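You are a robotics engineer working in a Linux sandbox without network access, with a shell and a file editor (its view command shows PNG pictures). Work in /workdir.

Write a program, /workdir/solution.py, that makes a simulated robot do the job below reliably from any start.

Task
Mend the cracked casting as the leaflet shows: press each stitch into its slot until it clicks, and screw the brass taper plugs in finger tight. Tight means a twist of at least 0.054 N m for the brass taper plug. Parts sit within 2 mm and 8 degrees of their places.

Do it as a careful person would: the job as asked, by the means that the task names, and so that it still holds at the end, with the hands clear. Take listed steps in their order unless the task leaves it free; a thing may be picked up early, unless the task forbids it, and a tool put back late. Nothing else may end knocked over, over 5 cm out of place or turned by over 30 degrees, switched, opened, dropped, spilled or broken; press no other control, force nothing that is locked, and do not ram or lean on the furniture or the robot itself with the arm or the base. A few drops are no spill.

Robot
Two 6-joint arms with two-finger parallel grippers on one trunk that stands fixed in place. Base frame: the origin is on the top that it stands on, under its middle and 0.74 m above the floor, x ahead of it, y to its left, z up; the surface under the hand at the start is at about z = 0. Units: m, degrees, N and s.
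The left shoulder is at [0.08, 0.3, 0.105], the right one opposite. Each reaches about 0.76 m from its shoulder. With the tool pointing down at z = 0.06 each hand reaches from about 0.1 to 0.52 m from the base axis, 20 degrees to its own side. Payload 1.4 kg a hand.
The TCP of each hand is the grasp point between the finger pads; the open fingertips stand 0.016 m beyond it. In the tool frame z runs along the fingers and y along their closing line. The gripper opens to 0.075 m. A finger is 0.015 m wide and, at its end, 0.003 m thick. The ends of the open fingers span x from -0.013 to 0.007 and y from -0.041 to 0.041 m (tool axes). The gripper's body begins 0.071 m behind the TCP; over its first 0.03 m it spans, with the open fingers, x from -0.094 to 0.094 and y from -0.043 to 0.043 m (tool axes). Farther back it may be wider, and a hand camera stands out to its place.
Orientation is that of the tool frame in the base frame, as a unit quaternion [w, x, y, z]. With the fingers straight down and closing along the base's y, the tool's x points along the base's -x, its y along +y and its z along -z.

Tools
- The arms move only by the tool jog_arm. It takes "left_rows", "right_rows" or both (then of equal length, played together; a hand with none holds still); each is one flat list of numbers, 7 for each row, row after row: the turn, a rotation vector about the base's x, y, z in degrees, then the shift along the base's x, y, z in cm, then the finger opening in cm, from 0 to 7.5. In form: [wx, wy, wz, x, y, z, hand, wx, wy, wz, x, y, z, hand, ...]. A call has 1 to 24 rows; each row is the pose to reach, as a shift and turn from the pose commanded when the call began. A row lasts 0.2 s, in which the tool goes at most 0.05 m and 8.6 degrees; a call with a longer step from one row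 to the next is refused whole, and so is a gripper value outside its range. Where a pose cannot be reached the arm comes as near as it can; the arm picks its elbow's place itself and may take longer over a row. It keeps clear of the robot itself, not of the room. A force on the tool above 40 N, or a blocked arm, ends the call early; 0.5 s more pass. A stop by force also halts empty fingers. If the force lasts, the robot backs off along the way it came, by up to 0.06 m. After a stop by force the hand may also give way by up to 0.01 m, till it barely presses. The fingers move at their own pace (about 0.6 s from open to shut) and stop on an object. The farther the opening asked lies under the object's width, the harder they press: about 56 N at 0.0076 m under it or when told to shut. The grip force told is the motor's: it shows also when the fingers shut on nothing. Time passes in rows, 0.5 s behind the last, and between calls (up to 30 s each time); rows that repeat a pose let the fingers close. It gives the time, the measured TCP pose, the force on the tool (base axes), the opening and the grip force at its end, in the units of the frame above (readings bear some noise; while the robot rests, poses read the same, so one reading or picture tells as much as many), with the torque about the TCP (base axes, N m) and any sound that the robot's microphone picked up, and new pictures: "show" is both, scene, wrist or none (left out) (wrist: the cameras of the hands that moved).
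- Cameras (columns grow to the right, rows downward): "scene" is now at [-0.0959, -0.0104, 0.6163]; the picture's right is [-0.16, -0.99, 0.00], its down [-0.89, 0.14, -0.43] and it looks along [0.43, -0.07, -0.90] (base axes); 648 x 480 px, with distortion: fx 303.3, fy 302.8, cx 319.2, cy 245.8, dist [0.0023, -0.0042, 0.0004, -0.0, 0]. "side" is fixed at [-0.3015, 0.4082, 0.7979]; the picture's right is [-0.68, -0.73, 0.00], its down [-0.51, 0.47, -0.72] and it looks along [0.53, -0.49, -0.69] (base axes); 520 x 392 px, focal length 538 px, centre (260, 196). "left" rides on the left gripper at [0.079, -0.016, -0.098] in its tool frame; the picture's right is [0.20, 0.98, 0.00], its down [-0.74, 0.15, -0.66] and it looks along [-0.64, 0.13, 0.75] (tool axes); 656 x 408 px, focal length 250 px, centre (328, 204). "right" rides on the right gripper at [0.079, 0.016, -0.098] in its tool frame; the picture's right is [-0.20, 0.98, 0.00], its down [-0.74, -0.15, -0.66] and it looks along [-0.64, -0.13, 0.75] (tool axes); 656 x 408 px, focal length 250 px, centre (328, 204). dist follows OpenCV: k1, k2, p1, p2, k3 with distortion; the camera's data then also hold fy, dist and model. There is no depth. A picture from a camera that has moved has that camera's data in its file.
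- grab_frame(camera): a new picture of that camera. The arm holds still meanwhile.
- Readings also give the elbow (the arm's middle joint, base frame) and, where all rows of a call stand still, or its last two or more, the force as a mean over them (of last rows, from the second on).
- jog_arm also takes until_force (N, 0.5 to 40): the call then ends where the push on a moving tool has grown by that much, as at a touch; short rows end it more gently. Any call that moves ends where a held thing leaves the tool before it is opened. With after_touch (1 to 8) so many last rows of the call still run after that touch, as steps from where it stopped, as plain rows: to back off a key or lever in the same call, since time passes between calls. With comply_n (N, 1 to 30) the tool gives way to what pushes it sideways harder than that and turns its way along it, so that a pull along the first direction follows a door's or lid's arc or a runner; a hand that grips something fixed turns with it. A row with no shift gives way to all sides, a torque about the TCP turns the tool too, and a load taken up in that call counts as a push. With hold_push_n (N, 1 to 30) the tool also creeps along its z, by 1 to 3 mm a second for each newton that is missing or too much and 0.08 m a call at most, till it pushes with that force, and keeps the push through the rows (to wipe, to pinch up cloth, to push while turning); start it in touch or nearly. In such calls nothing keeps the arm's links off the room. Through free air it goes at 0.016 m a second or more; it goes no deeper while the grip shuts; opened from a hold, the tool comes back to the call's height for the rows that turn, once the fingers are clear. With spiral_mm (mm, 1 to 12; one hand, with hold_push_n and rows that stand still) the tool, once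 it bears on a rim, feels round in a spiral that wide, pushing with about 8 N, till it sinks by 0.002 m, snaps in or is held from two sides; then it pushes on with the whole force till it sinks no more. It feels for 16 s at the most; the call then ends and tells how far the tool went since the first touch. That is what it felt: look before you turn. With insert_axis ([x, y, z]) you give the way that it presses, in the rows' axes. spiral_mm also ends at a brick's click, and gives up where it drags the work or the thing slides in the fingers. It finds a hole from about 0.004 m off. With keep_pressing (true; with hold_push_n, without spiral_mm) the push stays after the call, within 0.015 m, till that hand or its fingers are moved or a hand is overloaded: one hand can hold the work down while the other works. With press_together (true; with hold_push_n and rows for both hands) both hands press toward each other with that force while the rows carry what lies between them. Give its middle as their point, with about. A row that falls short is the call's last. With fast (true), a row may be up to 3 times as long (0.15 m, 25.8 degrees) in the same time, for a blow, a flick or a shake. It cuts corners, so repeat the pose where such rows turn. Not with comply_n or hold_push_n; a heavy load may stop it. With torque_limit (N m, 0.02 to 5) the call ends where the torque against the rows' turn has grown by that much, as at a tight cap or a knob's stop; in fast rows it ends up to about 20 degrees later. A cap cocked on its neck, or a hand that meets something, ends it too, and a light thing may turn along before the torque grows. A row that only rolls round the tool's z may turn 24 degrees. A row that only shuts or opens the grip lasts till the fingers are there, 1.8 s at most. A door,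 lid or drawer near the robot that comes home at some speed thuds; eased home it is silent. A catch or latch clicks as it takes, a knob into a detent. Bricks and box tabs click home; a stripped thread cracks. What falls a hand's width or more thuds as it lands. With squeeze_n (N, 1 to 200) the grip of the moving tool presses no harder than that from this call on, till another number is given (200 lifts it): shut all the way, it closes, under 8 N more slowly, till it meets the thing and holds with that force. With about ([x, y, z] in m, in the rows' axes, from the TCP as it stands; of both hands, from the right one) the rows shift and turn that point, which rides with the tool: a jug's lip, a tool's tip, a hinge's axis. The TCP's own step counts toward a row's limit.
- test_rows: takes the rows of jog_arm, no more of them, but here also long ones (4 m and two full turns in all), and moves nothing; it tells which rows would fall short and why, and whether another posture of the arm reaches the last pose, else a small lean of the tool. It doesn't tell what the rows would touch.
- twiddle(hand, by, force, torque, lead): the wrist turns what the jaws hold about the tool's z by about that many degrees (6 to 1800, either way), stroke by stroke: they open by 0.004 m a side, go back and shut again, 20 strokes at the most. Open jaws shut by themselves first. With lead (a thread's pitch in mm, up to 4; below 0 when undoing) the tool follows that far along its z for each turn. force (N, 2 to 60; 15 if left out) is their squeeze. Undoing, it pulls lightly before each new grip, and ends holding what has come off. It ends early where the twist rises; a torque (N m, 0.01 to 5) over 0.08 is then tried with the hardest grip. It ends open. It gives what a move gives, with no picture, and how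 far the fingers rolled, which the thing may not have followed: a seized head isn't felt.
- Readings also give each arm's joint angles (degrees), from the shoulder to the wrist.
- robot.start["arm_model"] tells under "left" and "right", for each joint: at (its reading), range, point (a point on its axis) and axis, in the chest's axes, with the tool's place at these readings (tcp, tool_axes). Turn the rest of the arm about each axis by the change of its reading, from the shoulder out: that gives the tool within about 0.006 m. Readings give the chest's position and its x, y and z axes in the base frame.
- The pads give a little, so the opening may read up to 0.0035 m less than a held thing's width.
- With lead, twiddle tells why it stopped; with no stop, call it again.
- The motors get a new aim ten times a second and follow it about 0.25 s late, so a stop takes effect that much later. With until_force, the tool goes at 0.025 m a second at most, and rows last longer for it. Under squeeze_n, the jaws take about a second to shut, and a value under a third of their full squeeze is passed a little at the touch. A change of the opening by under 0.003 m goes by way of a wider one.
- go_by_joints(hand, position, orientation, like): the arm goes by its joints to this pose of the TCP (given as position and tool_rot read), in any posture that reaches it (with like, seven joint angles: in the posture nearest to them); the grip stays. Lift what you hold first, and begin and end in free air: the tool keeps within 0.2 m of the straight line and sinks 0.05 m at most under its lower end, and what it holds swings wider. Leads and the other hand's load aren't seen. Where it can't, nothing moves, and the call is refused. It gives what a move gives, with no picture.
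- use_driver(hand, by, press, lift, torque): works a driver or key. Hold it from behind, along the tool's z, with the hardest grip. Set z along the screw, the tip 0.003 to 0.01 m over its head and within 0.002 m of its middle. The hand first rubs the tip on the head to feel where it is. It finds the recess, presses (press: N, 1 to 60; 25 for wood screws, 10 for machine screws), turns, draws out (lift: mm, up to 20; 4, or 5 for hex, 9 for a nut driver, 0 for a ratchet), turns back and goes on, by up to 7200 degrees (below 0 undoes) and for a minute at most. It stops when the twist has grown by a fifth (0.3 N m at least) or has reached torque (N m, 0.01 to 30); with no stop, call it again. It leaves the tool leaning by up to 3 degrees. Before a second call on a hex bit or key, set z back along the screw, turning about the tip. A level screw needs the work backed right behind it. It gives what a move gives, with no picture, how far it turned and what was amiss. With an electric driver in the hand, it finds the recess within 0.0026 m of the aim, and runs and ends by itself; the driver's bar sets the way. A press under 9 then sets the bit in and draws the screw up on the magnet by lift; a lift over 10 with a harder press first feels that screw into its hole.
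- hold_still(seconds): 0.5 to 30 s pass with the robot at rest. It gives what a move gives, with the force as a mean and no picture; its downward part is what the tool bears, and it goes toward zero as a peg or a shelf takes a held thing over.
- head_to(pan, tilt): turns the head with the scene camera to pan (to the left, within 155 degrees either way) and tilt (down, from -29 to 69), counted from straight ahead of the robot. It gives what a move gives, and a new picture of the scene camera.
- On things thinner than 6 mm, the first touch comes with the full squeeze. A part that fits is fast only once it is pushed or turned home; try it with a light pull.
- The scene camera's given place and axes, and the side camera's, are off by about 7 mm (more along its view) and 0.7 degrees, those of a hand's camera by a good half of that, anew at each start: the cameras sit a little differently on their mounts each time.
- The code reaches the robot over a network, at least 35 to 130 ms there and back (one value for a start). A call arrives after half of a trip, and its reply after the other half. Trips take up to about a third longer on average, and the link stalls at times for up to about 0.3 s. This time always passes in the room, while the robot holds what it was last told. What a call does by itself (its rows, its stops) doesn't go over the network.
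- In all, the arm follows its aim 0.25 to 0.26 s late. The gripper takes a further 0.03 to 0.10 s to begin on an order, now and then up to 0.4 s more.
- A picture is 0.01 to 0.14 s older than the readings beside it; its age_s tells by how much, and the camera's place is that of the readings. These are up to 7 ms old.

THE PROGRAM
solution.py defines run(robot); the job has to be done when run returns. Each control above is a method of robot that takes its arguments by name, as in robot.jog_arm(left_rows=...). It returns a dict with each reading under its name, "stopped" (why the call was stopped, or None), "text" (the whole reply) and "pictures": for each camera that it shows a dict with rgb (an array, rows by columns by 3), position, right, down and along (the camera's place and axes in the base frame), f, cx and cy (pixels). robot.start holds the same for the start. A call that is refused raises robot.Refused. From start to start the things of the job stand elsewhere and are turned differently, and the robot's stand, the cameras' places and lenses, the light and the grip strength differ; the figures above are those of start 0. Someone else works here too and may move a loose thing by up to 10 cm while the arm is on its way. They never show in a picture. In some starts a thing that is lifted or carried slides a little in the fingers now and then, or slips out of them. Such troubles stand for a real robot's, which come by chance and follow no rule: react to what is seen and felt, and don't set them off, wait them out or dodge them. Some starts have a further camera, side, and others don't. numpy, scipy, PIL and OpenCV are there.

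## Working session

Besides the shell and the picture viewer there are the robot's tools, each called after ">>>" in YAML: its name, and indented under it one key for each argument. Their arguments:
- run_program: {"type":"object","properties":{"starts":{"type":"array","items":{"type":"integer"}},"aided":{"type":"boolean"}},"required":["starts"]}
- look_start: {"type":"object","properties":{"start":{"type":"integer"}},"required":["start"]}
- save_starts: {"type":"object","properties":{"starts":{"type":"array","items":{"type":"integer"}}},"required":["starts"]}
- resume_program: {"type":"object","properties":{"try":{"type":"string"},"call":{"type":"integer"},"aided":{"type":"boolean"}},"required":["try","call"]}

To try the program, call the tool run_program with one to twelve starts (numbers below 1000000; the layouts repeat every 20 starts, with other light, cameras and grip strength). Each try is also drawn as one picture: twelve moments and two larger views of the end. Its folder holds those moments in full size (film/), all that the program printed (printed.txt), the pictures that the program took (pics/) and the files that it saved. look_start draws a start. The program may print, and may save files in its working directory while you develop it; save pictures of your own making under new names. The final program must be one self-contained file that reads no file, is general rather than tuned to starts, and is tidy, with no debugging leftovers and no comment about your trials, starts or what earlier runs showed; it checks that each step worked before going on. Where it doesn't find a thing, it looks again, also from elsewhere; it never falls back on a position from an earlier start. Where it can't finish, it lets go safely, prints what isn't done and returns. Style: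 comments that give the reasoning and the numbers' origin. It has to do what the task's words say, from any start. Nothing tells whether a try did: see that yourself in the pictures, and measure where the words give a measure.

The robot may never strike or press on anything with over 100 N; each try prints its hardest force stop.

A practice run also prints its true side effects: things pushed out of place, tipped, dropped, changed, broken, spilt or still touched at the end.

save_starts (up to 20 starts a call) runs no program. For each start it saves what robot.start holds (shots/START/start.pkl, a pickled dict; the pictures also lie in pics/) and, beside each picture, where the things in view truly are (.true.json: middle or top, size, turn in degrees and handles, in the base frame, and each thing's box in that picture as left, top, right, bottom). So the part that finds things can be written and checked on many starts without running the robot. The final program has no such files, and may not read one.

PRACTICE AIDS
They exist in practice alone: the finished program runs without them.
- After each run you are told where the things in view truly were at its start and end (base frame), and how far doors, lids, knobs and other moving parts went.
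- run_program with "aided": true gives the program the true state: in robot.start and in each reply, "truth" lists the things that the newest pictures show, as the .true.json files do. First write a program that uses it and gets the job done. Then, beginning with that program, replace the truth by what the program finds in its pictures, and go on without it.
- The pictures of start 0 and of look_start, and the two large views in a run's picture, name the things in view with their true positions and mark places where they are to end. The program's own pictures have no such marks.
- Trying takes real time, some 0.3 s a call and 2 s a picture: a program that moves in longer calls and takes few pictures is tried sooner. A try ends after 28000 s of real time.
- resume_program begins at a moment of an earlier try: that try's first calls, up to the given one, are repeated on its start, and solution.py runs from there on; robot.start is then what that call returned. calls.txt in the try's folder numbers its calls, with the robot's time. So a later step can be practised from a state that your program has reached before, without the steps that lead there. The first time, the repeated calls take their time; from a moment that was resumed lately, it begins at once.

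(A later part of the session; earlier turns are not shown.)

View /workdir/runs/002_start0/film.png

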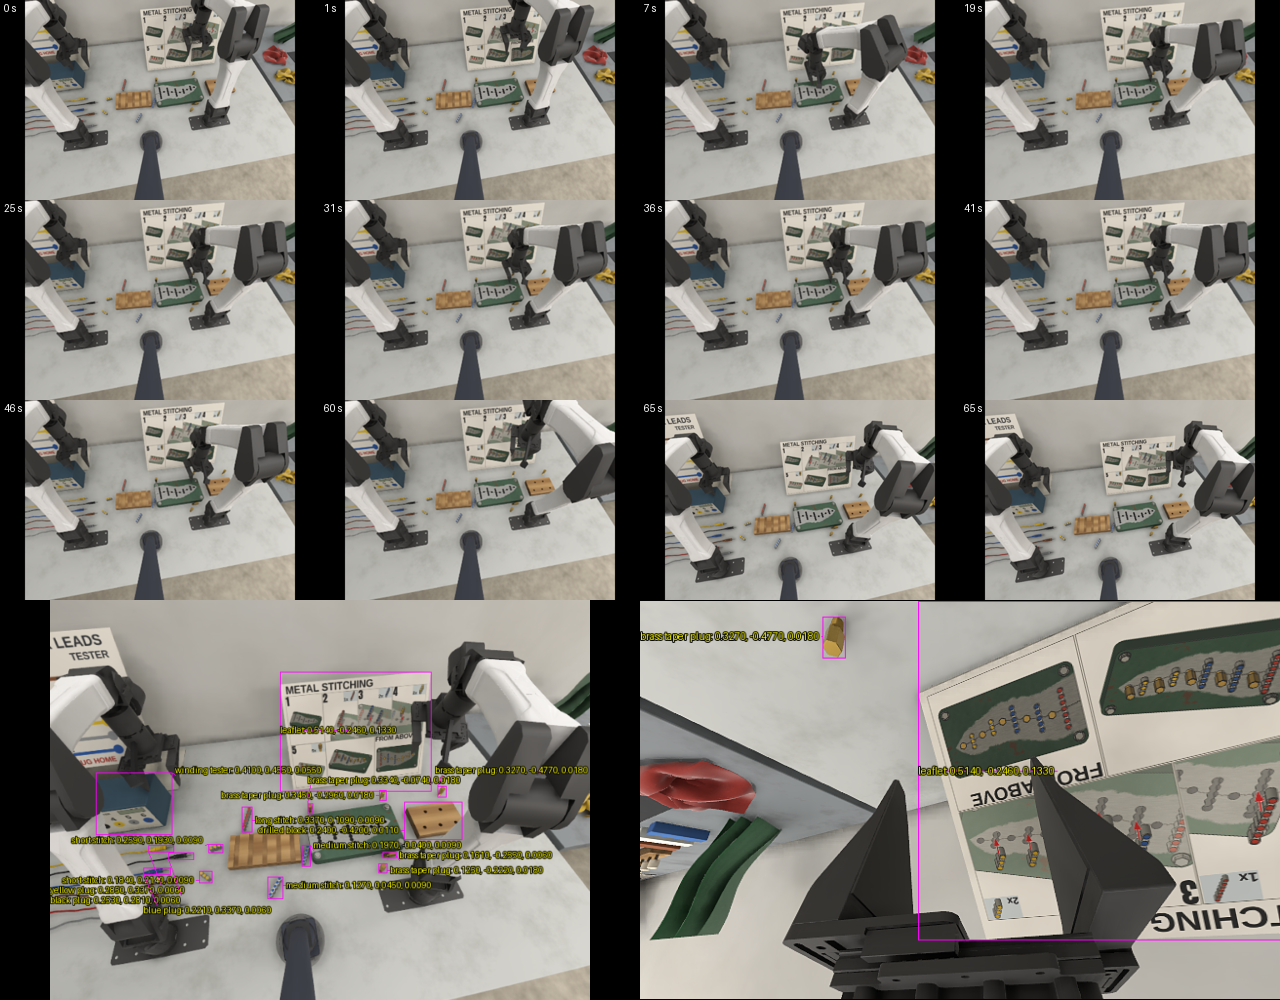

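```bash
cd /workdir; cat > mont.py <<'EOF'
import sys,cv2,numpy as np,os
# usage: mont.py out cols scale [rot] files...
out,cols,sc=sys.argv[1],int(sys.argv[2]),float(sys.argv[3]); fs=sys.argv[4:]
rot=False;crop=None
if fs[0]=='rot': rot=True;fs=fs[1:]
if fs[0].startswith('crop='): crop=[int(x) for x in fs[0][5:].split(',')];fs=fs[1:]
ims=[]
for f in fs:
    im=cv2.imread(f)
    if crop: im=im[crop[1]:crop[3],crop[0]:crop[2]]
    if rot: im=im[::-1,::-1]
    im=cv2.resize(im,None,fx=sc,fy=sc,interpolation=cv2.INTER_CUBIC if sc>1 else cv2.INTER_AREA)
    cv2.putText(im,os.path.basename(f)[:-4],(3,14),0,0.5,(255,0,255),1); ims.append(im)
h=max(i.shape[0] for i in ims);w=max(i.shape[1] for i in ims)
ims=[cv2.copyMakeBorder(i,0,h-i.shape[0],0,w-i.shape[1],0) for i in ims]
while len(ims)%cols: ims.append(ims[0]*0)
cv2.imwrite(out,np.vstack([np.hstack(ims[i:i+cols]) for i in range(0,len(ims),cols)]))
EOF
cd runs/002_start0/pics; python3 ../../../mont.py /workdir/v/a.png 3 1 00[2345789]_right.png 059_right.png 063_right.png; python3 ../../../mont.py /workdir/v/b.png 1 2 rot 06[67]_right.png 001_right.png
```

```text
(no output)
```

View /workdir/v/a.png

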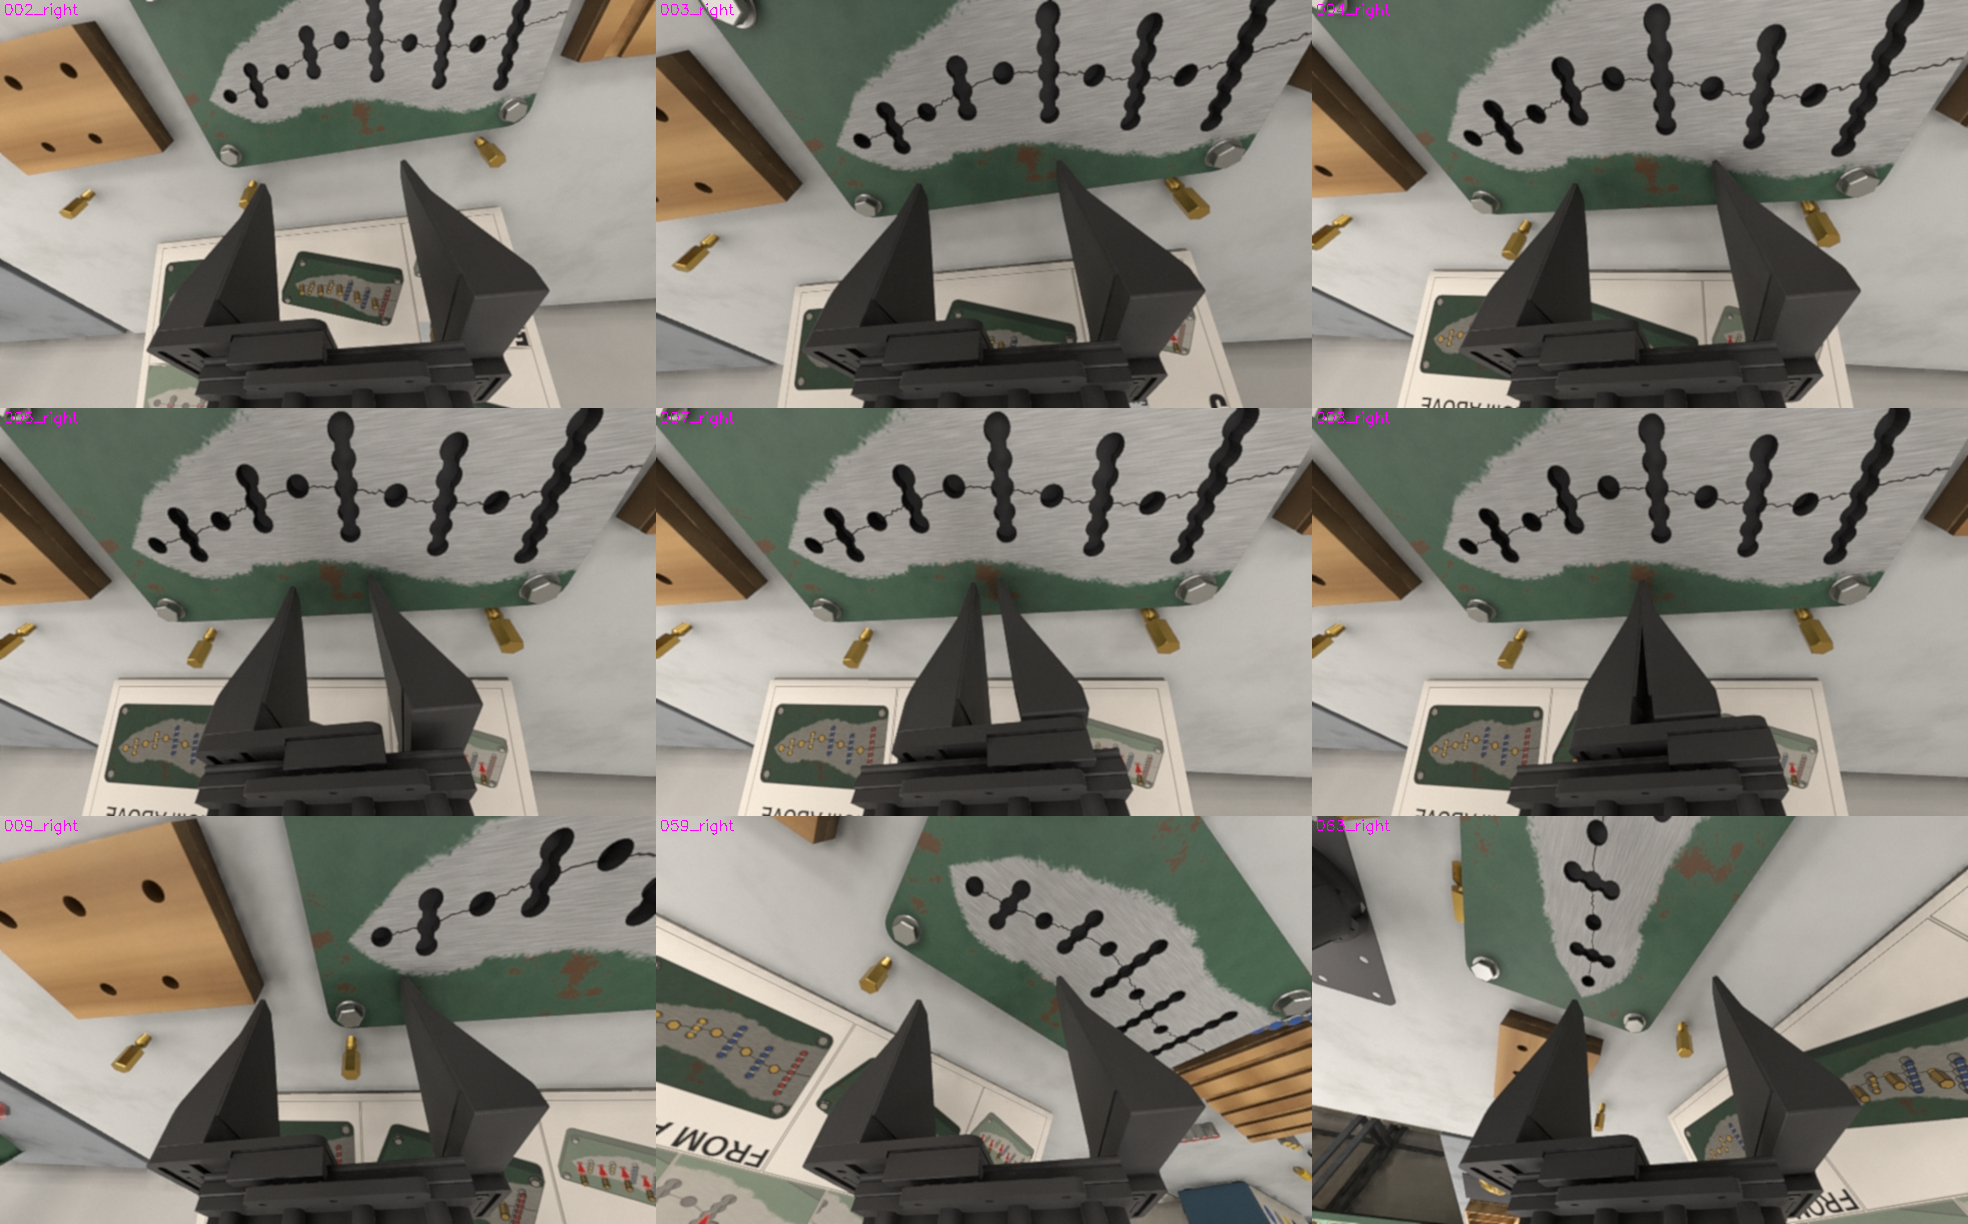

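```bash
cd /workdir/runs/002_start0/pics; python3 ../../../mont.py /workdir/v/b.png 2 1.5 rot 06[578]_right.png 001_right.png
```

```text
(no output)
```

View /workdir/v/b.png

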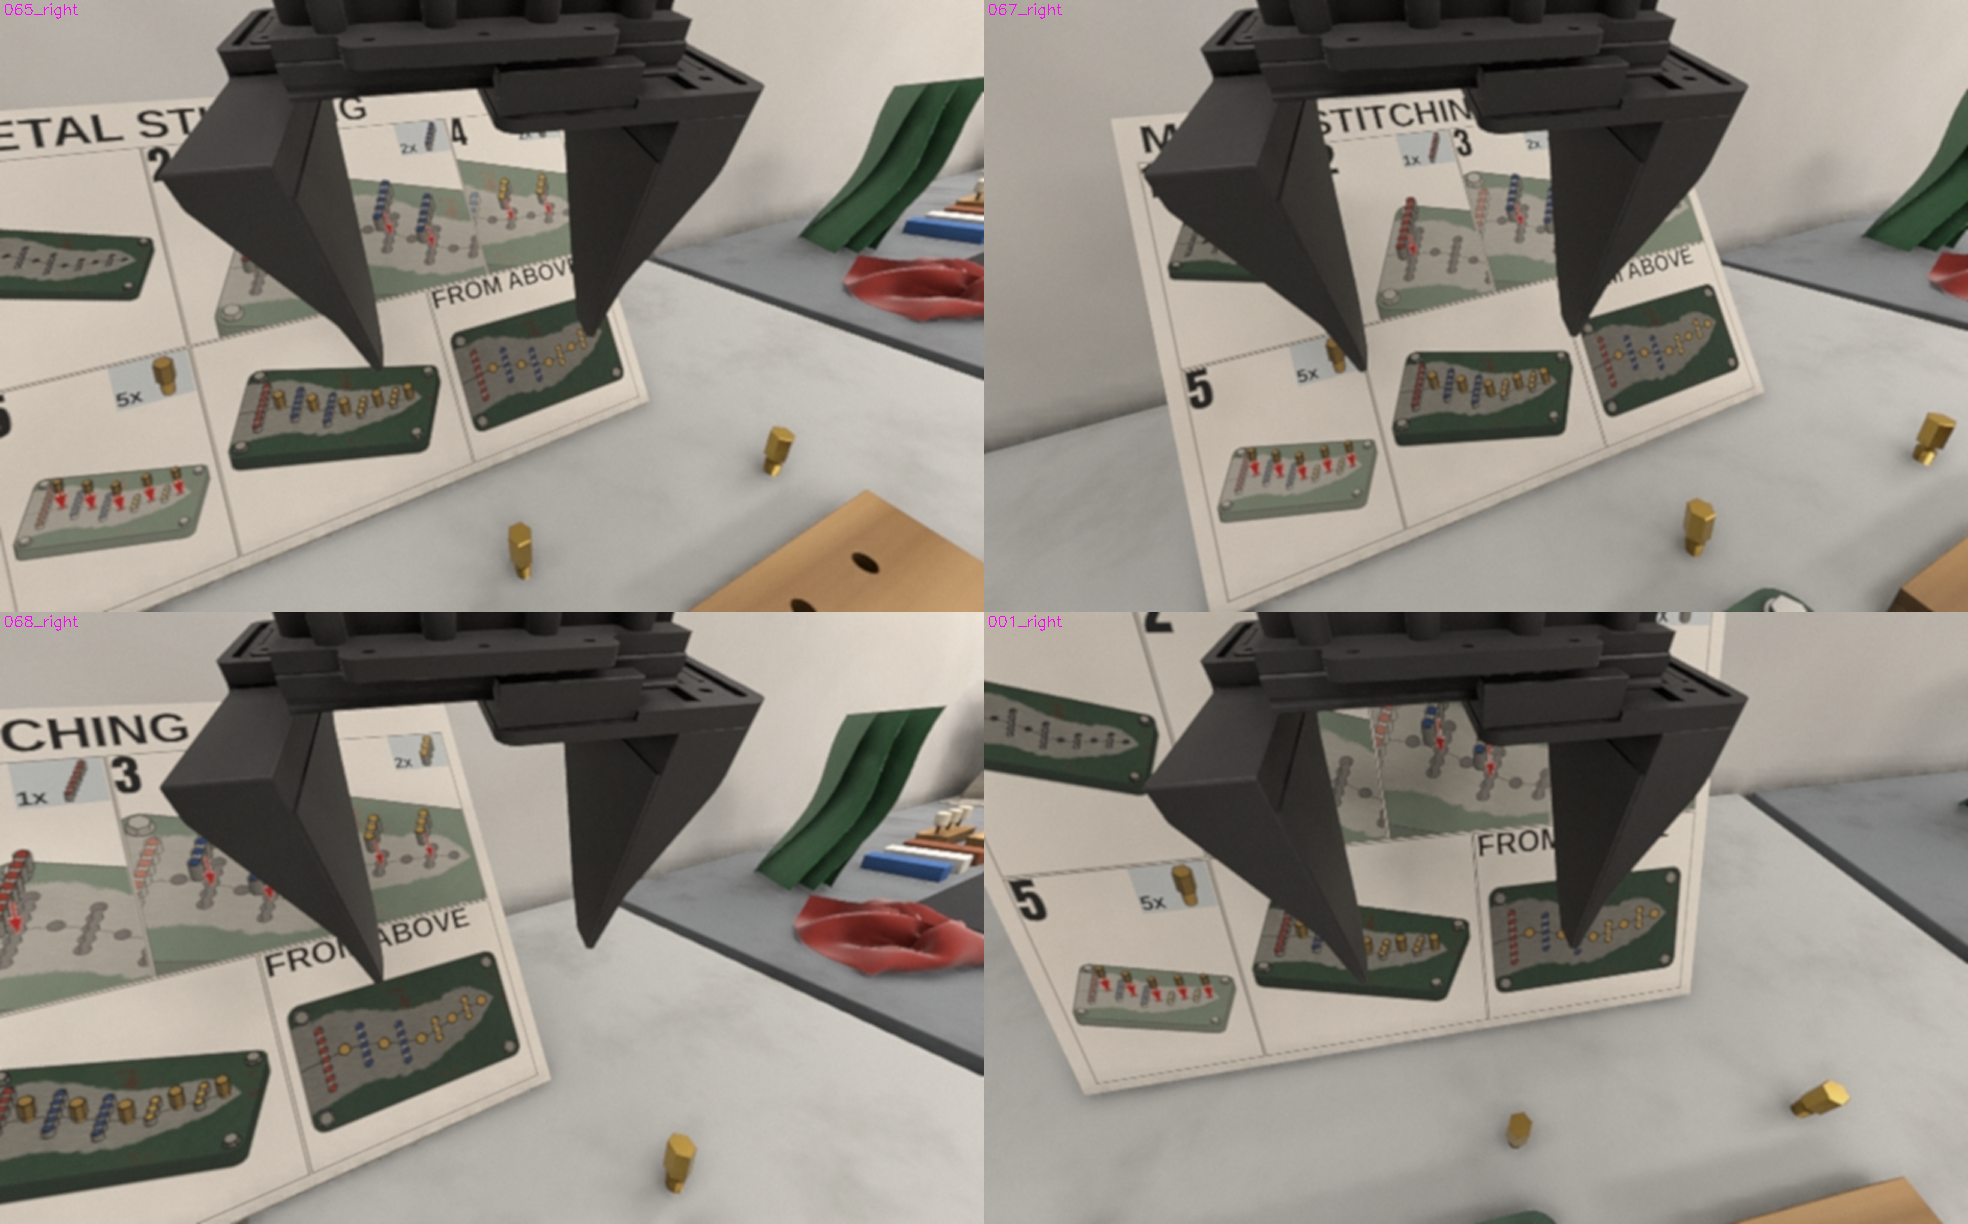

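```bash
cd /workdir; cat > t1.py <<'EOF'
import pickle,numpy as np
from scipy.spatial.transform import Rotation as Rot
np.set_printoptions(precision=4,suppress=True,linewidth=160)
def quatR(q): return Rot.from_quat([q[1],q[2],q[3],q[0]]).as_matrix()
def fk(m,q):
    R=np.eye(3);t=np.zeros(3);P=[];A=[]
    for i in range(7):
        a=np.array(m['axis'][i]);p=np.array(m['point'][i])
        if not a.any(): continue
        a=a/np.linalg.norm(a)
        P.append(R@p+t);A.append(R@a)
        Ri=Rot.from_rotvec(a*(q[i]-m['at'][i]),degrees=True).as_matrix()
        t=t+R@(p-Ri@p);R=R@Ri
    return R@np.array(m['tcp'])+t+[0,0,.105],R@np.array(m['tool_axes']).T,np.array(P),np.array(A)
s=pickle.load(open('shots/0/start.pkl','rb'))
m=s['arm_model']['right']
L=pickle.load(open('runs/002_start0/log.pkl','rb'))
for h,p,R,r in L[:8]+L[-8:]:
    pp,RR,_,_=fk(m,r['right_joint angles'])
    Rr=quatR(r['right_tool_rot'])
    o=''
    if 'right' in r['pictures']:
        c=r['pictures']['right']; o=(Rr.T@(c['position']-r['right_position']), Rr.T@c['along'],Rr.T@c['right'])
    print((pp-r['right_position'])*1000,Rot.from_matrix(RR@Rr.T).as_rotvec(degrees=True),*o)
for i in [0,1,7,17]:
  s=pickle.load(open(f'shots/{i}/start.pkl','rb'))
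  for h in ['right','left']:
    p,R,P,A=fk(s['arm_model'][h],[0,0,0,90,90,90,0]);print(h,p,R.ravel());
    if i==0:print(P,A)
    c=s['pictures'][h];Rr=quatR(s[h+'_tool_rot']);print('   cam',Rr.T@(c['position']-s[h+'_position']), Rr.T@c['along'],Rr.T@c['right'])
print(L[3][3]['text'])
EOF
python3 t1.py
```

```text
[ 0.0942 -0.2785 -0.0057] [-0.0344  0.0759  0.0003] [ 0.0785  0.0165 -0.0991] [-0.642  -0.1331  0.7552] [-0.2034  0.979  -0.0004]
[-0.0465  0.2929  0.2961] [ 0.0626 -0.012   0.123 ] [ 0.0786  0.0165 -0.0988] [-0.643  -0.1319  0.7544] [-0.2028  0.9792 -0.0016]
[ 0.1376  0.0842 -0.0858] [0.0373 0.0237 0.0085] [ 0.0785  0.0163 -0.0986] [-0.6437 -0.1321  0.7538] [-0.2029  0.9792 -0.0017]
[0.0271 0.0237 0.1591] [-0.0498 -0.0133  0.0506] [ 0.0787  0.0163 -0.0989] [-0.643  -0.1327  0.7543] [-0.2027  0.9792 -0.0005]
[-0.6382 -0.0807 -0.1513] [0.0811 0.0502 0.0237] [ 0.0788  0.0163 -0.0986] [-0.644  -0.1312  0.7537] [-0.203   0.9791 -0.0029]
[-0.1292  0.2477 -0.1244] [ 0.0844 -0.061   0.0132] [ 0.0788  0.0165 -0.0985] [-0.6439 -0.1331  0.7534] [-0.2046  0.9788 -0.002 ]
[-0.2061  0.0658 -0.1762] [ 0.0129 -0.042   0.006 ] [ 0.0788  0.0163 -0.0986] [-0.644  -0.1328  0.7533] [-0.2036  0.979  -0.0014]
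[ 0.1014 -0.0995  0.0212] [-0.0725  0.1432 -0.1494] [ 0.0784  0.0165 -0.0989] [-0.6418 -0.1334  0.7552] [-0.2036  0.979  -0.0003]
[ 0.1405  0.3796 -0.0139] [-0.0355  0.0039 -0.0955] [ 0.0783  0.0165 -0.0989] [-0.6426 -0.1337  0.7545] [-0.2046  0.9788 -0.0007]
[0.1292 0.2271 0.1214] [ 0.0689 -0.0697  0.0129] [ 0.0783  0.0162 -0.0986] [-0.6449 -0.1328  0.7526] [-0.2017  0.9795  0.0001]
[-0.058  -0.2859 -0.1081] [-0.0708  0.0153 -0.0642]
[-0.068   0.0928 -0.1146] [0.0133 0.0544 0.0657] [ 0.0788  0.0166 -0.0986] [-0.6425 -0.1333  0.7546] [-0.2042  0.9789 -0.0009]
[-0.0195 -0.1854 -0.0586] [0.0785 0.1105 0.0176]
[ 0.0493  0.0457 -0.2036] [-0.093  -0.0304 -0.1002] [ 0.0788  0.0166 -0.0986] [-0.6439 -0.1346  0.7532] [-0.2045  0.9789  0.    ]
[ 0.2289 -0.1444 -0.1172] [-0.0082 -0.0141  0.0356] [ 0.0786  0.0165 -0.0988] [-0.643  -0.132   0.7543] [-0.2028  0.9792 -0.0016]
[-0.0451  0.2492  0.0945] [-0.0648 -0.0213  0.0536] [ 0.0786  0.0164 -0.0987] [-0.6437 -0.1338  0.7534] [-0.2031  0.9792  0.0004]
right [ 0.281  -0.3     0.1887] [-1.      0.     -0.0001 -0.      1.      0.0001  0.0001  0.0001 -1.    ]
[[ 0.06   -0.3    -0.0409]
 [ 0.08   -0.3     0.    ]
 [ 0.0799 -0.2999  0.264 ]
 [ 0.325  -0.3     0.324 ]
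 [ 0.3644 -0.3001  0.2501]
 [ 0.3249 -0.3     0.2147]] [[ 0.      0.      1.    ]
 [ 0.0001  1.      0.    ]
 [ 0.0001  1.     -0.    ]
 [ 0.0001  1.      0.    ]
 [-1.      0.0001  0.0001]
 [-0.0001  0.0001 -1.    ]]
   cam [ 0.0784  0.0165 -0.0987] [-0.6418 -0.1324  0.7554] [-0.2034  0.9791 -0.0013]
left [0.281  0.2999 0.1887] [-1.      0.0001  0.0002  0.0002  1.     -0.     -0.0002  0.     -1.    ]
[[ 0.06    0.3    -0.0409]
 [ 0.08    0.3     0.    ]
 [ 0.08    0.2999  0.2641]
 [ 0.3249  0.2999  0.324 ]
 [ 0.3644  0.3     0.2501]
 [ 0.325   0.3     0.2147]] [[ 0.      0.     -1.    ]
 [ 0.0001  1.      0.    ]
 [ 0.0001  1.     -0.    ]
 [ 0.0001  1.     -0.    ]
 [ 1.     -0.0001  0.0002]
 [-0.0002  0.      1.    ]]
   cam [ 0.0776 -0.0154 -0.0978] [-0.6425  0.1331  0.7546] [ 0.2023  0.9794 -0.0004]
right [ 0.281  -0.3     0.1887] [-1.0001  0.0001 -0.0001  0.      1.     -0.0001  0.0001 -0.     -1.    ]
   cam [ 0.0786  0.0159 -0.0989] [-0.6398 -0.1338  0.7568] [-0.205   0.9788 -0.0003]
left [0.281  0.3    0.1887] [-1.      0.0001  0.      0.0001  1.     -0.      0.     -0.0001 -1.    ]
   cam [ 0.0797 -0.0155 -0.0978] [-0.6416  0.1312  0.7558] [0.2018 0.9795 0.0012]
right [ 0.281  -0.3     0.1887] [-1.     -0.0002 -0.0001 -0.0002  1.     -0.      0.0001  0.     -1.    ]
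   cam [ 0.0786  0.0162 -0.0988] [-0.6429 -0.1338  0.7542] [-0.2041  0.9789 -0.0004]
left [0.2809 0.3    0.1887] [-1.     -0.0001 -0.0001 -0.0001  1.     -0.0001  0.0001  0.     -1.    ]
   cam [ 0.0796 -0.0157 -0.0977] [-0.6431  0.1334  0.7542] [ 0.2028  0.9793 -0.0004]
right [ 0.281  -0.3001  0.1888] [-1.      0.0001  0.0001  0.      1.      0.     -0.      0.0001 -1.    ]
   cam [ 0.0784  0.0163 -0.0985] [-0.6412 -0.1316  0.756 ] [-0.202   0.9794 -0.0008]
left [0.281  0.3    0.1887] [-1.      0.     -0.      0.      1.      0.      0.0001 -0.     -1.    ]
   cam [ 0.0801 -0.0165 -0.0975] [-0.6432  0.1349  0.7538] [ 0.2043  0.9789 -0.0009]
time_s: 5.8
left_position: [0.3995, 0.2964, 0.1305]
left_tool_rot: [0.004, -0.004, 1.0, -0.004]
left_force: [-0.9, -1.1, 0.7]
left_moment: [0.05, 0.02, -0.02]
left_finger_gap: 0.075
left_gripper_force: 0.0
left_joint angles: [0.3, 24.8, 0.0, 72.9, 81.8, 89.5, 0.7]
left_elbow: [0.191, 0.299, 0.3449]
right_position: [0.2822, -0.1803, 0.0436]
right_tool_rot: [-0.006, -0.023, 0.999, -0.04]
right_force: [2.6, -2.8, 5.1]
right_moment: [0.21, 0.03, -0.12]
right_finger_gap: 0.0748
right_gripper_force: 0.1
right_joint angles: [26.8, 9.8, 0.0, 113.0, 59.8, 93.9, 24.2]
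right_elbow: [0.1181, -0.271, 0.3648]
right joints allow a turn about the tool's z of: [90.0, -150.0]
chest position: [-0.0, 0.0, 0.105]
chest axes: [[1.0, 0.0, 0.0001], [0.0, 1.0, 0.0], [-0.0001, 0.0, 1.0]]
head pan, tilt: [-9.2, 64.4]
stops so far: 1, the hardest at 50 N
stopped in row 3 (right hand): the force on the tool passed its limit at 50 N (the readings are from after the stop); the commanded pose is now the measured one
```

```bash
cd /workdir; cat > kin.py <<'EOF'
import numpy as np, pickle, os, time, cv2
from scipy.spatial.transform import Rotation as Rot
np.set_printoptions(precision=4,suppress=True,linewidth=170)
def quatR(q): return Rot.from_quat([q[1],q[2],q[3],q[0]]).as_matrix()
def rv(v): return Rot.from_rotvec(v).as_matrix()
def lg(R): return Rot.from_matrix(R).as_rotvec()
def Rx(a): c,s=np.cos(a),np.sin(a); return np.array([[1,0,0],[0,c,-s],[0,s,c]])
def Ry(a): c,s=np.cos(a),np.sin(a); return np.array([[c,0,s],[0,1,0],[-s,0,c]])
def Rz(a): c,s=np.cos(a),np.sin(a); return np.array([[c,-s,0],[s,c,0],[0,0,1]])
D=np.pi/180
R0=np.diag([-1.,1,-1])
def down(yaw,tilt=0,roll=0): return Rz(yaw*D)@Ry(-tilt*D)@Rx(roll*D)@R0   # tilt>0: fingers point forward, camera goes down
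def pose(p,R):
    T=np.eye(4);T[:3,:3]=R;T[:3,3]=p;return T
LU=0.264;FX,FZ=0.245,0.06;LW=0.0739;WT=np.array([-0.044,0,-0.1664])
LO=np.array([-148,-88,2,-88,2,-118.]);HI=np.array([173,118,175,88,178,118.])
def fk(q,side,full=False):
    # side=-1 right, +1 left; q: 6 joint readings deg
    a=np.radians(q);m=-side
    R1=Rz(m*a[0]);b=np.array([0.06,0.3*side,0.105])
    S=b+R1@[0.02,0,0];R2=R1@Ry(a[1]);E=S+R2@[0,0,LU]
    R3=R2@Ry(a[2]-np.pi/2);J=E+R3@[FX,0,FZ]
    R4=R3@Ry(a[3]-np.pi/2);W=J+R4@[0,0,-LW]
    R5=R4@Rx(-m*(a[4]-np.pi/2));R6=R5@Rz(-m*a[5]);R=R6@R0
    T=pose(W-R@WT,R)
    if full: return T,np.array([b,S,E,J,W,W]),np.array([[0,0,m],R1[:,1],R1[:,1],R1[:,1],-m*R4[:,0],-m*R5[:,2]])
    return T
def ik(T,side):
    m=-side;R=T[:3,:3];W=T[:3,3]+R@WT-[0.06,0.3*side,0.105]
    az=np.arctan2(W[1],W[0]);r=np.hypot(W[0],W[1])
    M=Rz(-az)@R@R0
    b=np.arcsin(np.clip(-M[1,2],-1,1));ph=np.arctan2(M[0,2],M[2,2]);c=np.arctan2(M[1,0],M[1,1])
    x=r-0.02+LW*np.sin(ph);z=W[2]+LW*np.cos(ph)
    LF=np.hypot(FX,FZ);d=np.hypot(x,z);cs=(d*d-LU*LU-LF*LF)/(2*LU*LF)
    if abs(cs)>1: return None
    e=np.arccos(cs);q2=np.arctan2(x,z)-np.arctan2(LF*np.sin(e),LU+LF*cs)
    q3=e+np.arctan2(FZ,FX)
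    return np.degrees([m*az,q2,q3,ph-q2-q3+np.pi,np.pi/2-m*b,-m*c])
def ok(q,mg=2): return q is not None and (q>LO+mg).all() and (q<HI-mg).all()
def joints(r,h): return np.array(r[h+'_joint angles'])[[0,1,3,4,5,6]]
def meas(r,h): return pose(r[h+'_position'],quatR(r[h+'_tool_rot']))
LOG=[]
class Arm:
    def __init__(s,robot,h):
        s.r=robot;s.h=h;s.side=1 if h=='left' else -1;s.last=robot.start
        s.T=meas(s.last,h);s.g=s.last[h+'_finger_gap']*100
    def path(s,Ts,g=None,show='none',hold=0,tag='',**kw):
        if g is not None: s.g=g
        Ts=list(Ts)+[Ts[-1]]*hold
        while Ts:
            ch,Ts=Ts[:24],Ts[24:];rows=[]
            for T in ch: rows+=list(lg(T[:3,:3]@s.T[:3,:3].T)/D)+list((T[:3,3]-s.T[:3,3])*100)+[min(7.5,s.g)]
            r=s.r.jog_arm(**{s.h+'_rows':[float(x) for x in rows]},show='none' if Ts else show,**kw)
            s.T=ch[-1];s.last=r
            if r['stopped'] or any('out of reach' in k for k in r):
                print('  !!',r['stopped'],[v for k,v in r.items() if 'out of reach' in k]);s.T=meas(r,s.h);Ts=[]
        LOG.append(dict(h=s.h,cmd=s.T,r=r,tag=tag))
        return r
    def line(s,T,step=0.02,**kw):
        d=T[:3,3]-s.T[:3,3];w=lg(T[:3,:3]@s.T[:3,:3].T)
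        n=int(max(1,np.ceil(np.linalg.norm(d)/step),np.ceil(np.linalg.norm(w)/D/7)))
        return s.path([pose(s.T[:3,3]+d*i/n,rv(w*i/n)@s.T[:3,:3]) for i in range(1,n+1)],**kw)
    def joint(s,T,**kw):
        q0=ik(s.T,s.side);q1=ik(T,s.side);assert ok(q1),q1
        for n in range(1,200):
            Ts=[fk(q0+(q1-q0)*i/n,s.side) for i in range(n+1)]
            if all(np.linalg.norm(a[:3,3]-b[:3,3])<0.035 and np.linalg.norm(lg(a[:3,:3]@b[:3,:3].T))<8*D for a,b in zip(Ts,Ts[1:])): break
        for i in range(1,n): Ts[i][2,3]=max(Ts[i][2,3],min(T[2,3],s.T[2,3]))
        return s.path(Ts[1:],**kw)
def save():
    pickle.dump(LOG,open('log.pkl','wb'))
EOF
cat > t2.py <<'EOF'
from kin import *
L=pickle.load(open('runs/002_start0/log.pkl','rb'))
for h,p,R,r in L[:3]+L[-7:]:
    for h,sd in (('right',-1),):
        print(ik(meas(r,h),sd)-joints(r,h),(fk(joints(r,h),sd)[:3,3]-r[h+'_position'])*1000)
exec(open('t1.py').read().split('s=pickle')[0].replace('def fk','def fk0'))
s=pickle.load(open('shots/0/start.pkl','rb'))
p,R,_,_=fk0(s['arm_model']['left'],[20,10,0,100,60,70,40]);print(ik(pose(p,R),1))
for i in range(20):
    s=pickle.load(open(f'shots/{i}/start.pkl','rb'));print(s['chest position'],end='')
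print()
for z in (0.01,0.05,0.1,0.14,0.18):
  print(z,[(round(r,2)) for r in np.arange(0.02,0.7,0.01) if ok(ik(pose([0.06+r,-0.3,z],down(0)),-1))][::-1][0:1],[(round(r,2)) for r in np.arange(0.02,0.7,0.01) if ok(ik(pose([0.06+r,-0.3,z],down(0)),-1))][0:1])
EOF
python3 t2.py
```

```text
[ 0.031  -0.0921  0.112  -0.0935 -0.0344  0.0324] [ 0.0895 -0.2929 -0.0163]
[-0.0488  0.0175  0.0566 -0.0385  0.0487  0.0756] [-0.0441  0.2961  0.3162]
[ 0.013  -0.0452  0.0331  0.0062  0.0371  0.0232] [ 0.1429  0.0895 -0.0547]
[0.0054 0.0379 0.0173 0.0448 0.0271 0.018 ] [0.2459 0.1842 0.1775]
[ 0.0253 -0.0056 -0.018  -0.0082 -0.0685 -0.0398] [-0.0469 -0.2947 -0.0744]
[-0.0349 -0.0551  0.0257 -0.0198  0.0109  0.0329] [-0.0404  0.1548 -0.0843]
[ 0.0869 -0.0734  0.043  -0.0599  0.0818  0.1086] [-0.0144 -0.1834 -0.0464]
[-0.0831  0.0231 -0.0666  0.0648 -0.1589 -0.1353] [ 0.0419  0.0443 -0.1811]
[ 0.0303 -0.0108 -0.0175  0.0559  0.0078  0.0679] [ 0.213  -0.1219 -0.1013]
[-0.0697  0.063  -0.0442  0.0255 -0.0604  0.0072] [-0.056   0.2267  0.1069]
[20.0082  9.9871 99.9962 60.0068 69.9988 39.9997]
[-0.0, 0.0, 0.105][-0.0001, 0.0, 0.1049][-0.0, -0.0, 0.105][-0.0001, -0.0, 0.1051][-0.0, 0.0001, 0.105][-0.0, 0.0002, 0.105][-0.0001, 0.0001, 0.105][-0.0001, -0.0001, 0.105][0.0001, -0.0, 0.1049][0.0, -0.0001, 0.105][-0.0002, -0.0001, 0.1049][0.0001, 0.0, 0.1049][-0.0001, 0.0001, 0.105][-0.0001, 0.0003, 0.1049][-0.0, -0.0001, 0.105][-0.0001, -0.0001, 0.1051][0.0002, -0.0, 0.1048][-0.0, 0.0001, 0.105][-0.0, -0.0001, 0.1051][-0.0, 0.0001, 0.105]
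0.01 [np.float64(0.46)] [np.float64(0.02)]
0.05 [np.float64(0.44)] [np.float64(0.02)]
0.1 [np.float64(0.4)] [np.float64(0.05)]
0.14 [np.float64(0.34)] [np.float64(0.1)]
0.18 [] []
```

```bash
cd /workdir; cat > e1.py <<'EOF'
def cam_pose(c): return pose(c['position'],np.array([c['right'],c['down'],c['along']]).T)
def casting_xy(c):
    hsv=cv2.cvtColor(c['rgb'],cv2.COLOR_RGB2HSV)
    m=(hsv[...,0]>55)&(hsv[...,0]<95)&(hsv[...,1]>60)
    v,u=np.nonzero(m);T=cam_pose(c)
    d=np.stack([(u-c['cx'])/c['f'],(v-c['cy'])/c['f'],np.ones(len(u))],1)@T[:3,:3].T
    P=T[:3,3]+d*((0.025-T[2,3])/d[:,2])[:,None]
    P=P[(P[:,0]>0.1)&(P[:,0]<0.44)&(P[:,1]>-0.5)&(P[:,1]<0.05)]
    return (np.percentile(P,3,0)+np.percentile(P,97,0))/2
def run(robot):
    rng=np.random.default_rng(int(robot.start['pictures']['scene']['f']*10))
    a=Arm(robot,'right');b=Arm(robot,'left')
    LOG.append(dict(h=None,r=robot.start,tag='start'))
    a.joint(pose([0.12,-0.55,0.13],down(-75)))
    r=robot.head_to(pan=-15,tilt=58);LOG.append(dict(h=None,r=r,tag='scene'))
    C=casting_xy(r['pictures']['scene']);print(C)
    for arm,N in ((a,45),(b,14)):
        X=np.linalg.inv(meas(robot.start,arm.h))@cam_pose(robot.start['pictures'][arm.h])
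        Ps=[]
        while len(Ps)<N:
            T=pose([rng.uniform(0.1,0.42),rng.uniform(-0.55,0.1),rng.uniform(0.085,0.17)],down(rng.uniform(-150,150),rng.uniform(-25,25),rng.uniform(-15,15)))
            q=ik(T,arm.side)
            if not ok(q,6): continue
            Tc=np.linalg.inv(T@X);p=Tc[:3,:3]@C+Tc[:3,3];u=p[:2]/p[2]*250+[328,204]
            if not(p[2]>0 and 120<u[0]<536 and 50<u[1]<170 and p[2]<0.36): continue
            pts=np.array([[x,y,z] for x in(-.094,.094) for y in(-.05,.05) for z in(-.07,-.2)])@T[:3,:3].T+T[:3,3]
            if (pts[:,0]>0.40+pts[:,2]*0.45).any() or pts[:,2].min()<0.09: continue
            if np.hypot(pts[:,0]-0.06,pts[:,1]-0.3*arm.side).min()<0.1 or np.hypot(pts[:,0],pts[:,1]).min()<0.1: continue
            Ps.append((q,T))
        q=ik(arm.T,arm.side)
        while Ps:
            i=np.argmin([np.abs(p[0]-q).sum() for p in Ps]);q,T=Ps.pop(i)
            arm.joint(T,show='wrist',tag='cal')
        arm.joint(pose([0.25,0.12*arm.side,0.11],down(-20*arm.side)))
        for g in (6,4.5,3,2,1.2,0.6,0): arm.line(arm.T,g=g,show='wrist',hold=1,tag='gap')
        if arm is a:
            for k in range(50):
                sc=rng.choice([0.001,0.003,0.01])
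                T=pose(np.array([0.27,-0.18,0.09])+rng.normal(size=3)*sc,rv(rng.normal(size=3)*sc*4)@down(0))
                a.line(T,tag='fric',g=7.5)
            a.joint(pose([0.12,-0.55,0.13],down(-75)))
    save()
EOF
cat kin.py e1.py > solution.py
```

```text
(no output)
```

>>> run_program:
  starts: [0,3,7,10]
  aided: true

```text
start 0: the program ran to its end; ended at 172 s after 128 calls; force stops 0; side effects: none; picture: runs/003_start0/film.png
truly, at the start (base frame, m): long stitch middle [0.337, 0.109, 0.009], turned 74.0 degrees; brass taper plug middle [0.334, -0.074, 0.018], turned -69.0 degrees; medium stitch middle [0.127, 0.045, 0.009], turned 54.0 degrees; brass taper plug middle [0.345, -0.296, 0.018], turned 179.0 degrees; medium stitch middle [0.197, -0.04, 0.009], turned -113.0 degrees; brass taper plug middle [0.327, -0.477, 0.018], turned 16.0 degrees; short stitch middle [0.259, 0.193, 0.009], turned -168.0 degrees; brass taper plug middle [0.161, -0.255, 0.006], turned 3.0 degrees; short stitch middle [0.184, 0.214, 0.009], turned -42.0 degrees; brass taper plug middle [0.125, -0.222, 0.018], turned -97.0 degrees; leaflet middle [0.514, -0.246, 0.133], turned -91.0 degrees; yellow plug middle [0.285, 0.337, 0.006], turned 179.0 degrees; winding tester middle [0.41, 0.455, 0.055], turned -90.0 degrees; black plug middle [0.253, 0.281, 0.006], turned 179.0 degrees; blue plug middle [0.221, 0.337, 0.006], turned 179.0 degrees; drilled block middle [0.24, -0.42, 0.011], turned -90.0 degrees
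truly, at the end (base frame, m): long stitch middle [0.337, 0.109, 0.009], turned 74.0 degrees; brass taper plug middle [0.334, -0.074, 0.018], turned -69.0 degrees; medium stitch middle [0.127, 0.045, 0.009], turned 54.0 degrees; brass taper plug middle [0.345, -0.296, 0.018], turned 179.0 degrees; medium stitch middle [0.197, -0.04, 0.009], turned -113.0 degrees; brass taper plug middle [0.327, -0.477, 0.018], turned 16.0 degrees; short stitch middle [0.259, 0.193, 0.009], turned -168.0 degrees; brass taper plug middle [0.161, -0.255, 0.006], turned 3.0 degrees; short stitch middle [0.184, 0.214, 0.009], turned -42.0 degrees; brass taper plug middle [0.125, -0.222, 0.018], turned -97.0 degrees; grooved block middle [0.233, 0.063, 0.01], turned -94.0 degrees; black plug middle [0.253, 0.281, 0.006], turned 179.0 degrees; brown plug middle [0.189, 0.281, 0.006], turned 179.0 degrees; drilled block middle [0.24, -0.42, 0.011], turned -90.0 degrees; grey plug middle [0.125, 0.281, 0.006], turned 179.0 degrees; blue plug middle [0.221, 0.337, 0.006], turned 179.0 degrees
[ 0.23   -0.1765  0.025 ]

start 3: the program ran to its end; ended at 154 s after 128 calls; force stops 0; side effects: none; picture: runs/003_start3/film.png
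truly, at the start (base frame, m): long stitch middle [0.326, 0.274, 0.009], turned -130.0 degrees; brass taper plug middle [0.35, -0.195, 0.018], turned 178.0 degrees; medium stitch middle [0.139, 0.202, 0.009], turned 31.0 degrees; brass taper plug middle [0.124, -0.336, 0.018], turned 40.0 degrees; medium stitch middle [0.127, 0.114, 0.009], turned 8.0 degrees; brass taper plug middle [0.129, -0.123, 0.018], turned 42.0 degrees; short stitch middle [0.192, 0.064, 0.009], turned -86.0 degrees; brass taper plug middle [0.129, -0.011, 0.018], turned 56.0 degrees; short stitch middle [0.349, 0.181, 0.009], turned 80.0 degrees; brass taper plug middle [0.337, -0.319, 0.018], turned -68.0 degrees; drilled block middle [0.24, -0.32, 0.011], turned -90.0 degrees; black plug middle [0.253, 0.381, 0.006], turned 179.0 degrees; leaflet middle [0.529, -0.14, 0.133], turned -96.0 degrees; yellow plug middle [0.285, 0.437, 0.006], turned 179.0 degrees; grooved block middle [0.24, 0.18, 0.01], turned -90.0 degrees; brown plug middle [0.189, 0.381, 0.006], turned 179.0 degrees
truly, at the end (base frame, m): long stitch middle [0.326, 0.274, 0.009], turned -130.0 degrees; brass taper plug middle [0.35, -0.195, 0.018], turned 178.0 degrees; medium stitch middle [0.139, 0.202, 0.009], turned 31.0 degrees; brass taper plug middle [0.124, -0.336, 0.018], turned 40.0 degrees; medium stitch middle [0.127, 0.114, 0.009], turned 8.0 degrees; brass taper plug middle [0.129, -0.123, 0.018], turned 42.0 degrees; short stitch middle [0.192, 0.064, 0.009], turned -86.0 degrees; brass taper plug middle [0.129, -0.011, 0.018], turned 56.0 degrees; short stitch middle [0.349, 0.181, 0.009], turned 80.0 degrees; brass taper plug middle [0.337, -0.319, 0.018], turned -68.0 degrees; grooved block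 middle [0.24, 0.18, 0.01], turned -90.0 degrees; yellow cloth middle [0.23, -0.766, 0.015], its own corners [[0.179, -0.763, 0.001], [0.183, -0.844, 0.001], [0.272, -0.78, 0.001], [0.232, -0.673, 0.001]], 25% lying open; black plug middle [0.253, 0.381, 0.006], turned 179.0 degrees; drilled block middle [0.24, -0.32, 0.011], turned -90.0 degrees; brown plug middle [0.189, 0.381, 0.006], turned 179.0 degrees; yellow plug middle [0.285, 0.437, 0.006], turned 179.0 degrees
[ 0.2434 -0.0921  0.025 ]

start 7: the program ran to its end; ended at 158 s after 128 calls; force stops 0; side effects: none; picture: runs/003_start7/film.png
truly, at the start (base frame, m): long stitch middle [0.315, 0.21, 0.009], turned -148.0 degrees; brass taper plug middle [0.393, -0.2, 0.018], turned 12.0 degrees; medium stitch middle [0.212, 0.119, 0.009], turned -39.0 degrees; brass taper plug middle [0.256, -0.526, 0.018], turned -21.0 degrees; medium stitch middle [0.186, -0.134, 0.009], turned -125.0 degrees; brass taper plug middle [0.375, -0.505, 0.018], turned -72.0 degrees; short stitch middle [0.403, -0.112, 0.009], turned -66.0 degrees; brass taper plug middle [0.384, -0.264, 0.018], turned 28.0 degrees; short stitch middle [0.182, -0.033, 0.009], turned 179.0 degrees; brass taper plug middle [0.327, -0.462, 0.018], turned -138.0 degrees; yellow plug middle [0.335, 0.337, 0.006], turned 179.0 degrees; black plug middle [0.303, 0.281, 0.006], turned 179.0 degrees; drilled block middle [0.302, -0.388, 0.011], turned -114.0 degrees; blue plug middle [0.271, 0.337, 0.006], turned 179.0 degrees; winding tester middle [0.46, 0.455, 0.055], turned -90.0 degrees; brown plug middle [0.239, 0.281, 0.006], turned 179.0 degrees
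truly, at the end (base frame, m): long stitch middle [0.315, 0.21, 0.009], turned -148.0 degrees; brass taper plug middle [0.393, -0.2, 0.018], turned 12.0 degrees; medium stitch middle [0.212, 0.119, 0.009], turned -39.0 degrees; brass taper plug middle [0.256, -0.526, 0.018], turned -21.0 degrees; medium stitch middle [0.186, -0.134, 0.009], turned -125.0 degrees; brass taper plug middle [0.375, -0.505, 0.018], turned -72.0 degrees; short stitch middle [0.403, -0.112, 0.009], turned -66.0 degrees; brass taper plug middle [0.384, -0.264, 0.018], turned 28.0 degrees; short stitch middle [0.182, -0.033, 0.009], turned 179.0 degrees; brass taper plug middle [0.327, -0.462, 0.018], turned -138.0 degrees; grooved block middle [0.29, 0.08, 0.01], turned -90.0 degrees; brown plug middle [0.239, 0.281, 0.006], turned 179.0 degrees; black plug middle [0.303, 0.281, 0.006], turned 179.0 degrees; grey plug middle [0.175, 0.281, 0.006], turned 179.0 degrees; blue plug middle [0.271, 0.337, 0.006], turned 179.0 degrees; red plug middle [0.207, 0.337, 0.006], turned 179.0 degrees
[ 0.2782 -0.1998  0.025 ]

start 10: the program ran to its end; ended at 172 s after 128 calls; force stops 0; side effects: none; picture: runs/003_start10/film.png
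truly, at the start (base frame, m): long stitch middle [0.131, -0.101, 0.009], turned 97.0 degrees; brass taper plug middle [0.223, -0.56, 0.018], turned 13.0 degrees; medium stitch middle [0.342, 0.085, 0.009], turned 2.0 degrees; brass taper plug middle [0.31, -0.344, 0.018], turned -50.0 degrees; medium stitch middle [0.37, 0.157, 0.005], turned -54.0 degrees; brass taper plug middle [0.336, -0.419, 0.006], turned 55.0 degrees; short stitch middle [0.14, -0.024, 0.009], turned -73.0 degrees; brass taper plug middle [0.144, -0.335, 0.018], turned -139.0 degrees; short stitch middle [0.134, -0.16, 0.009], turned -39.0 degrees; brass taper plug middle [0.173, -0.43, 0.006], turned 87.0 degrees; drilled block middle [0.259, -0.409, 0.011], turned -112.0 degrees; black plug middle [0.364, 0.195, 0.006], turned 149.0 degrees; yellow plug middle [0.285, 0.337, 0.006], turned 179.0 degrees; winding tester middle [0.41, 0.455, 0.055], turned -90.0 degrees; blue plug middle [0.221, 0.337, 0.006], turned 179.0 degrees; brown plug middle [0.189, 0.281, 0.006], turned 179.0 degrees
truly, at the end (base frame, m): long stitch middle [0.131, -0.101, 0.009], turned 97.0 degrees; brass taper plug middle [0.223, -0.56, 0.018], turned 13.0 degrees; medium stitch middle [0.342, 0.085, 0.009], turned 2.0 degrees; brass taper plug middle [0.31, -0.344, 0.018], turned -50.0 degrees; medium stitch middle [0.37, 0.157, 0.005], turned -54.0 degrees; brass taper plug middle [0.336, -0.419, 0.006], turned 55.0 degrees; short stitch middle [0.14, -0.024, 0.009], turned -73.0 degrees; brass taper plug middle [0.144, -0.335, 0.018], turned -139.0 degrees; short stitch middle [0.134, -0.16, 0.009], turned -39.0 degrees; brass taper plug middle [0.173, -0.43, 0.006], turned 87.0 degrees; grooved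 block middle [0.24, 0.08, 0.01], turned -90.0 degrees; black plug middle [0.364, 0.195, 0.006], turned 149.0 degrees; brown plug middle [0.189, 0.281, 0.006], turned 179.0 degrees; grey plug middle [0.125, 0.281, 0.006], turned 179.0 degrees; drilled block middle [0.259, -0.409, 0.011], turned -112.0 degrees; blue plug middle [0.221, 0.337, 0.006], turned 179.0 degrees
[ 0.2368 -0.196   0.025 ]
```

```bash
cd /workdir; cd runs/003_start7/pics; ls | wc -l; python3 ../../../mont.py /workdir/v/a.png 4 0.75 $(ls 0[0-4]*_right.png | head -44| awk 'NR%3==0') $(ls 1*_left.png | head -5)
```

```text
156
```

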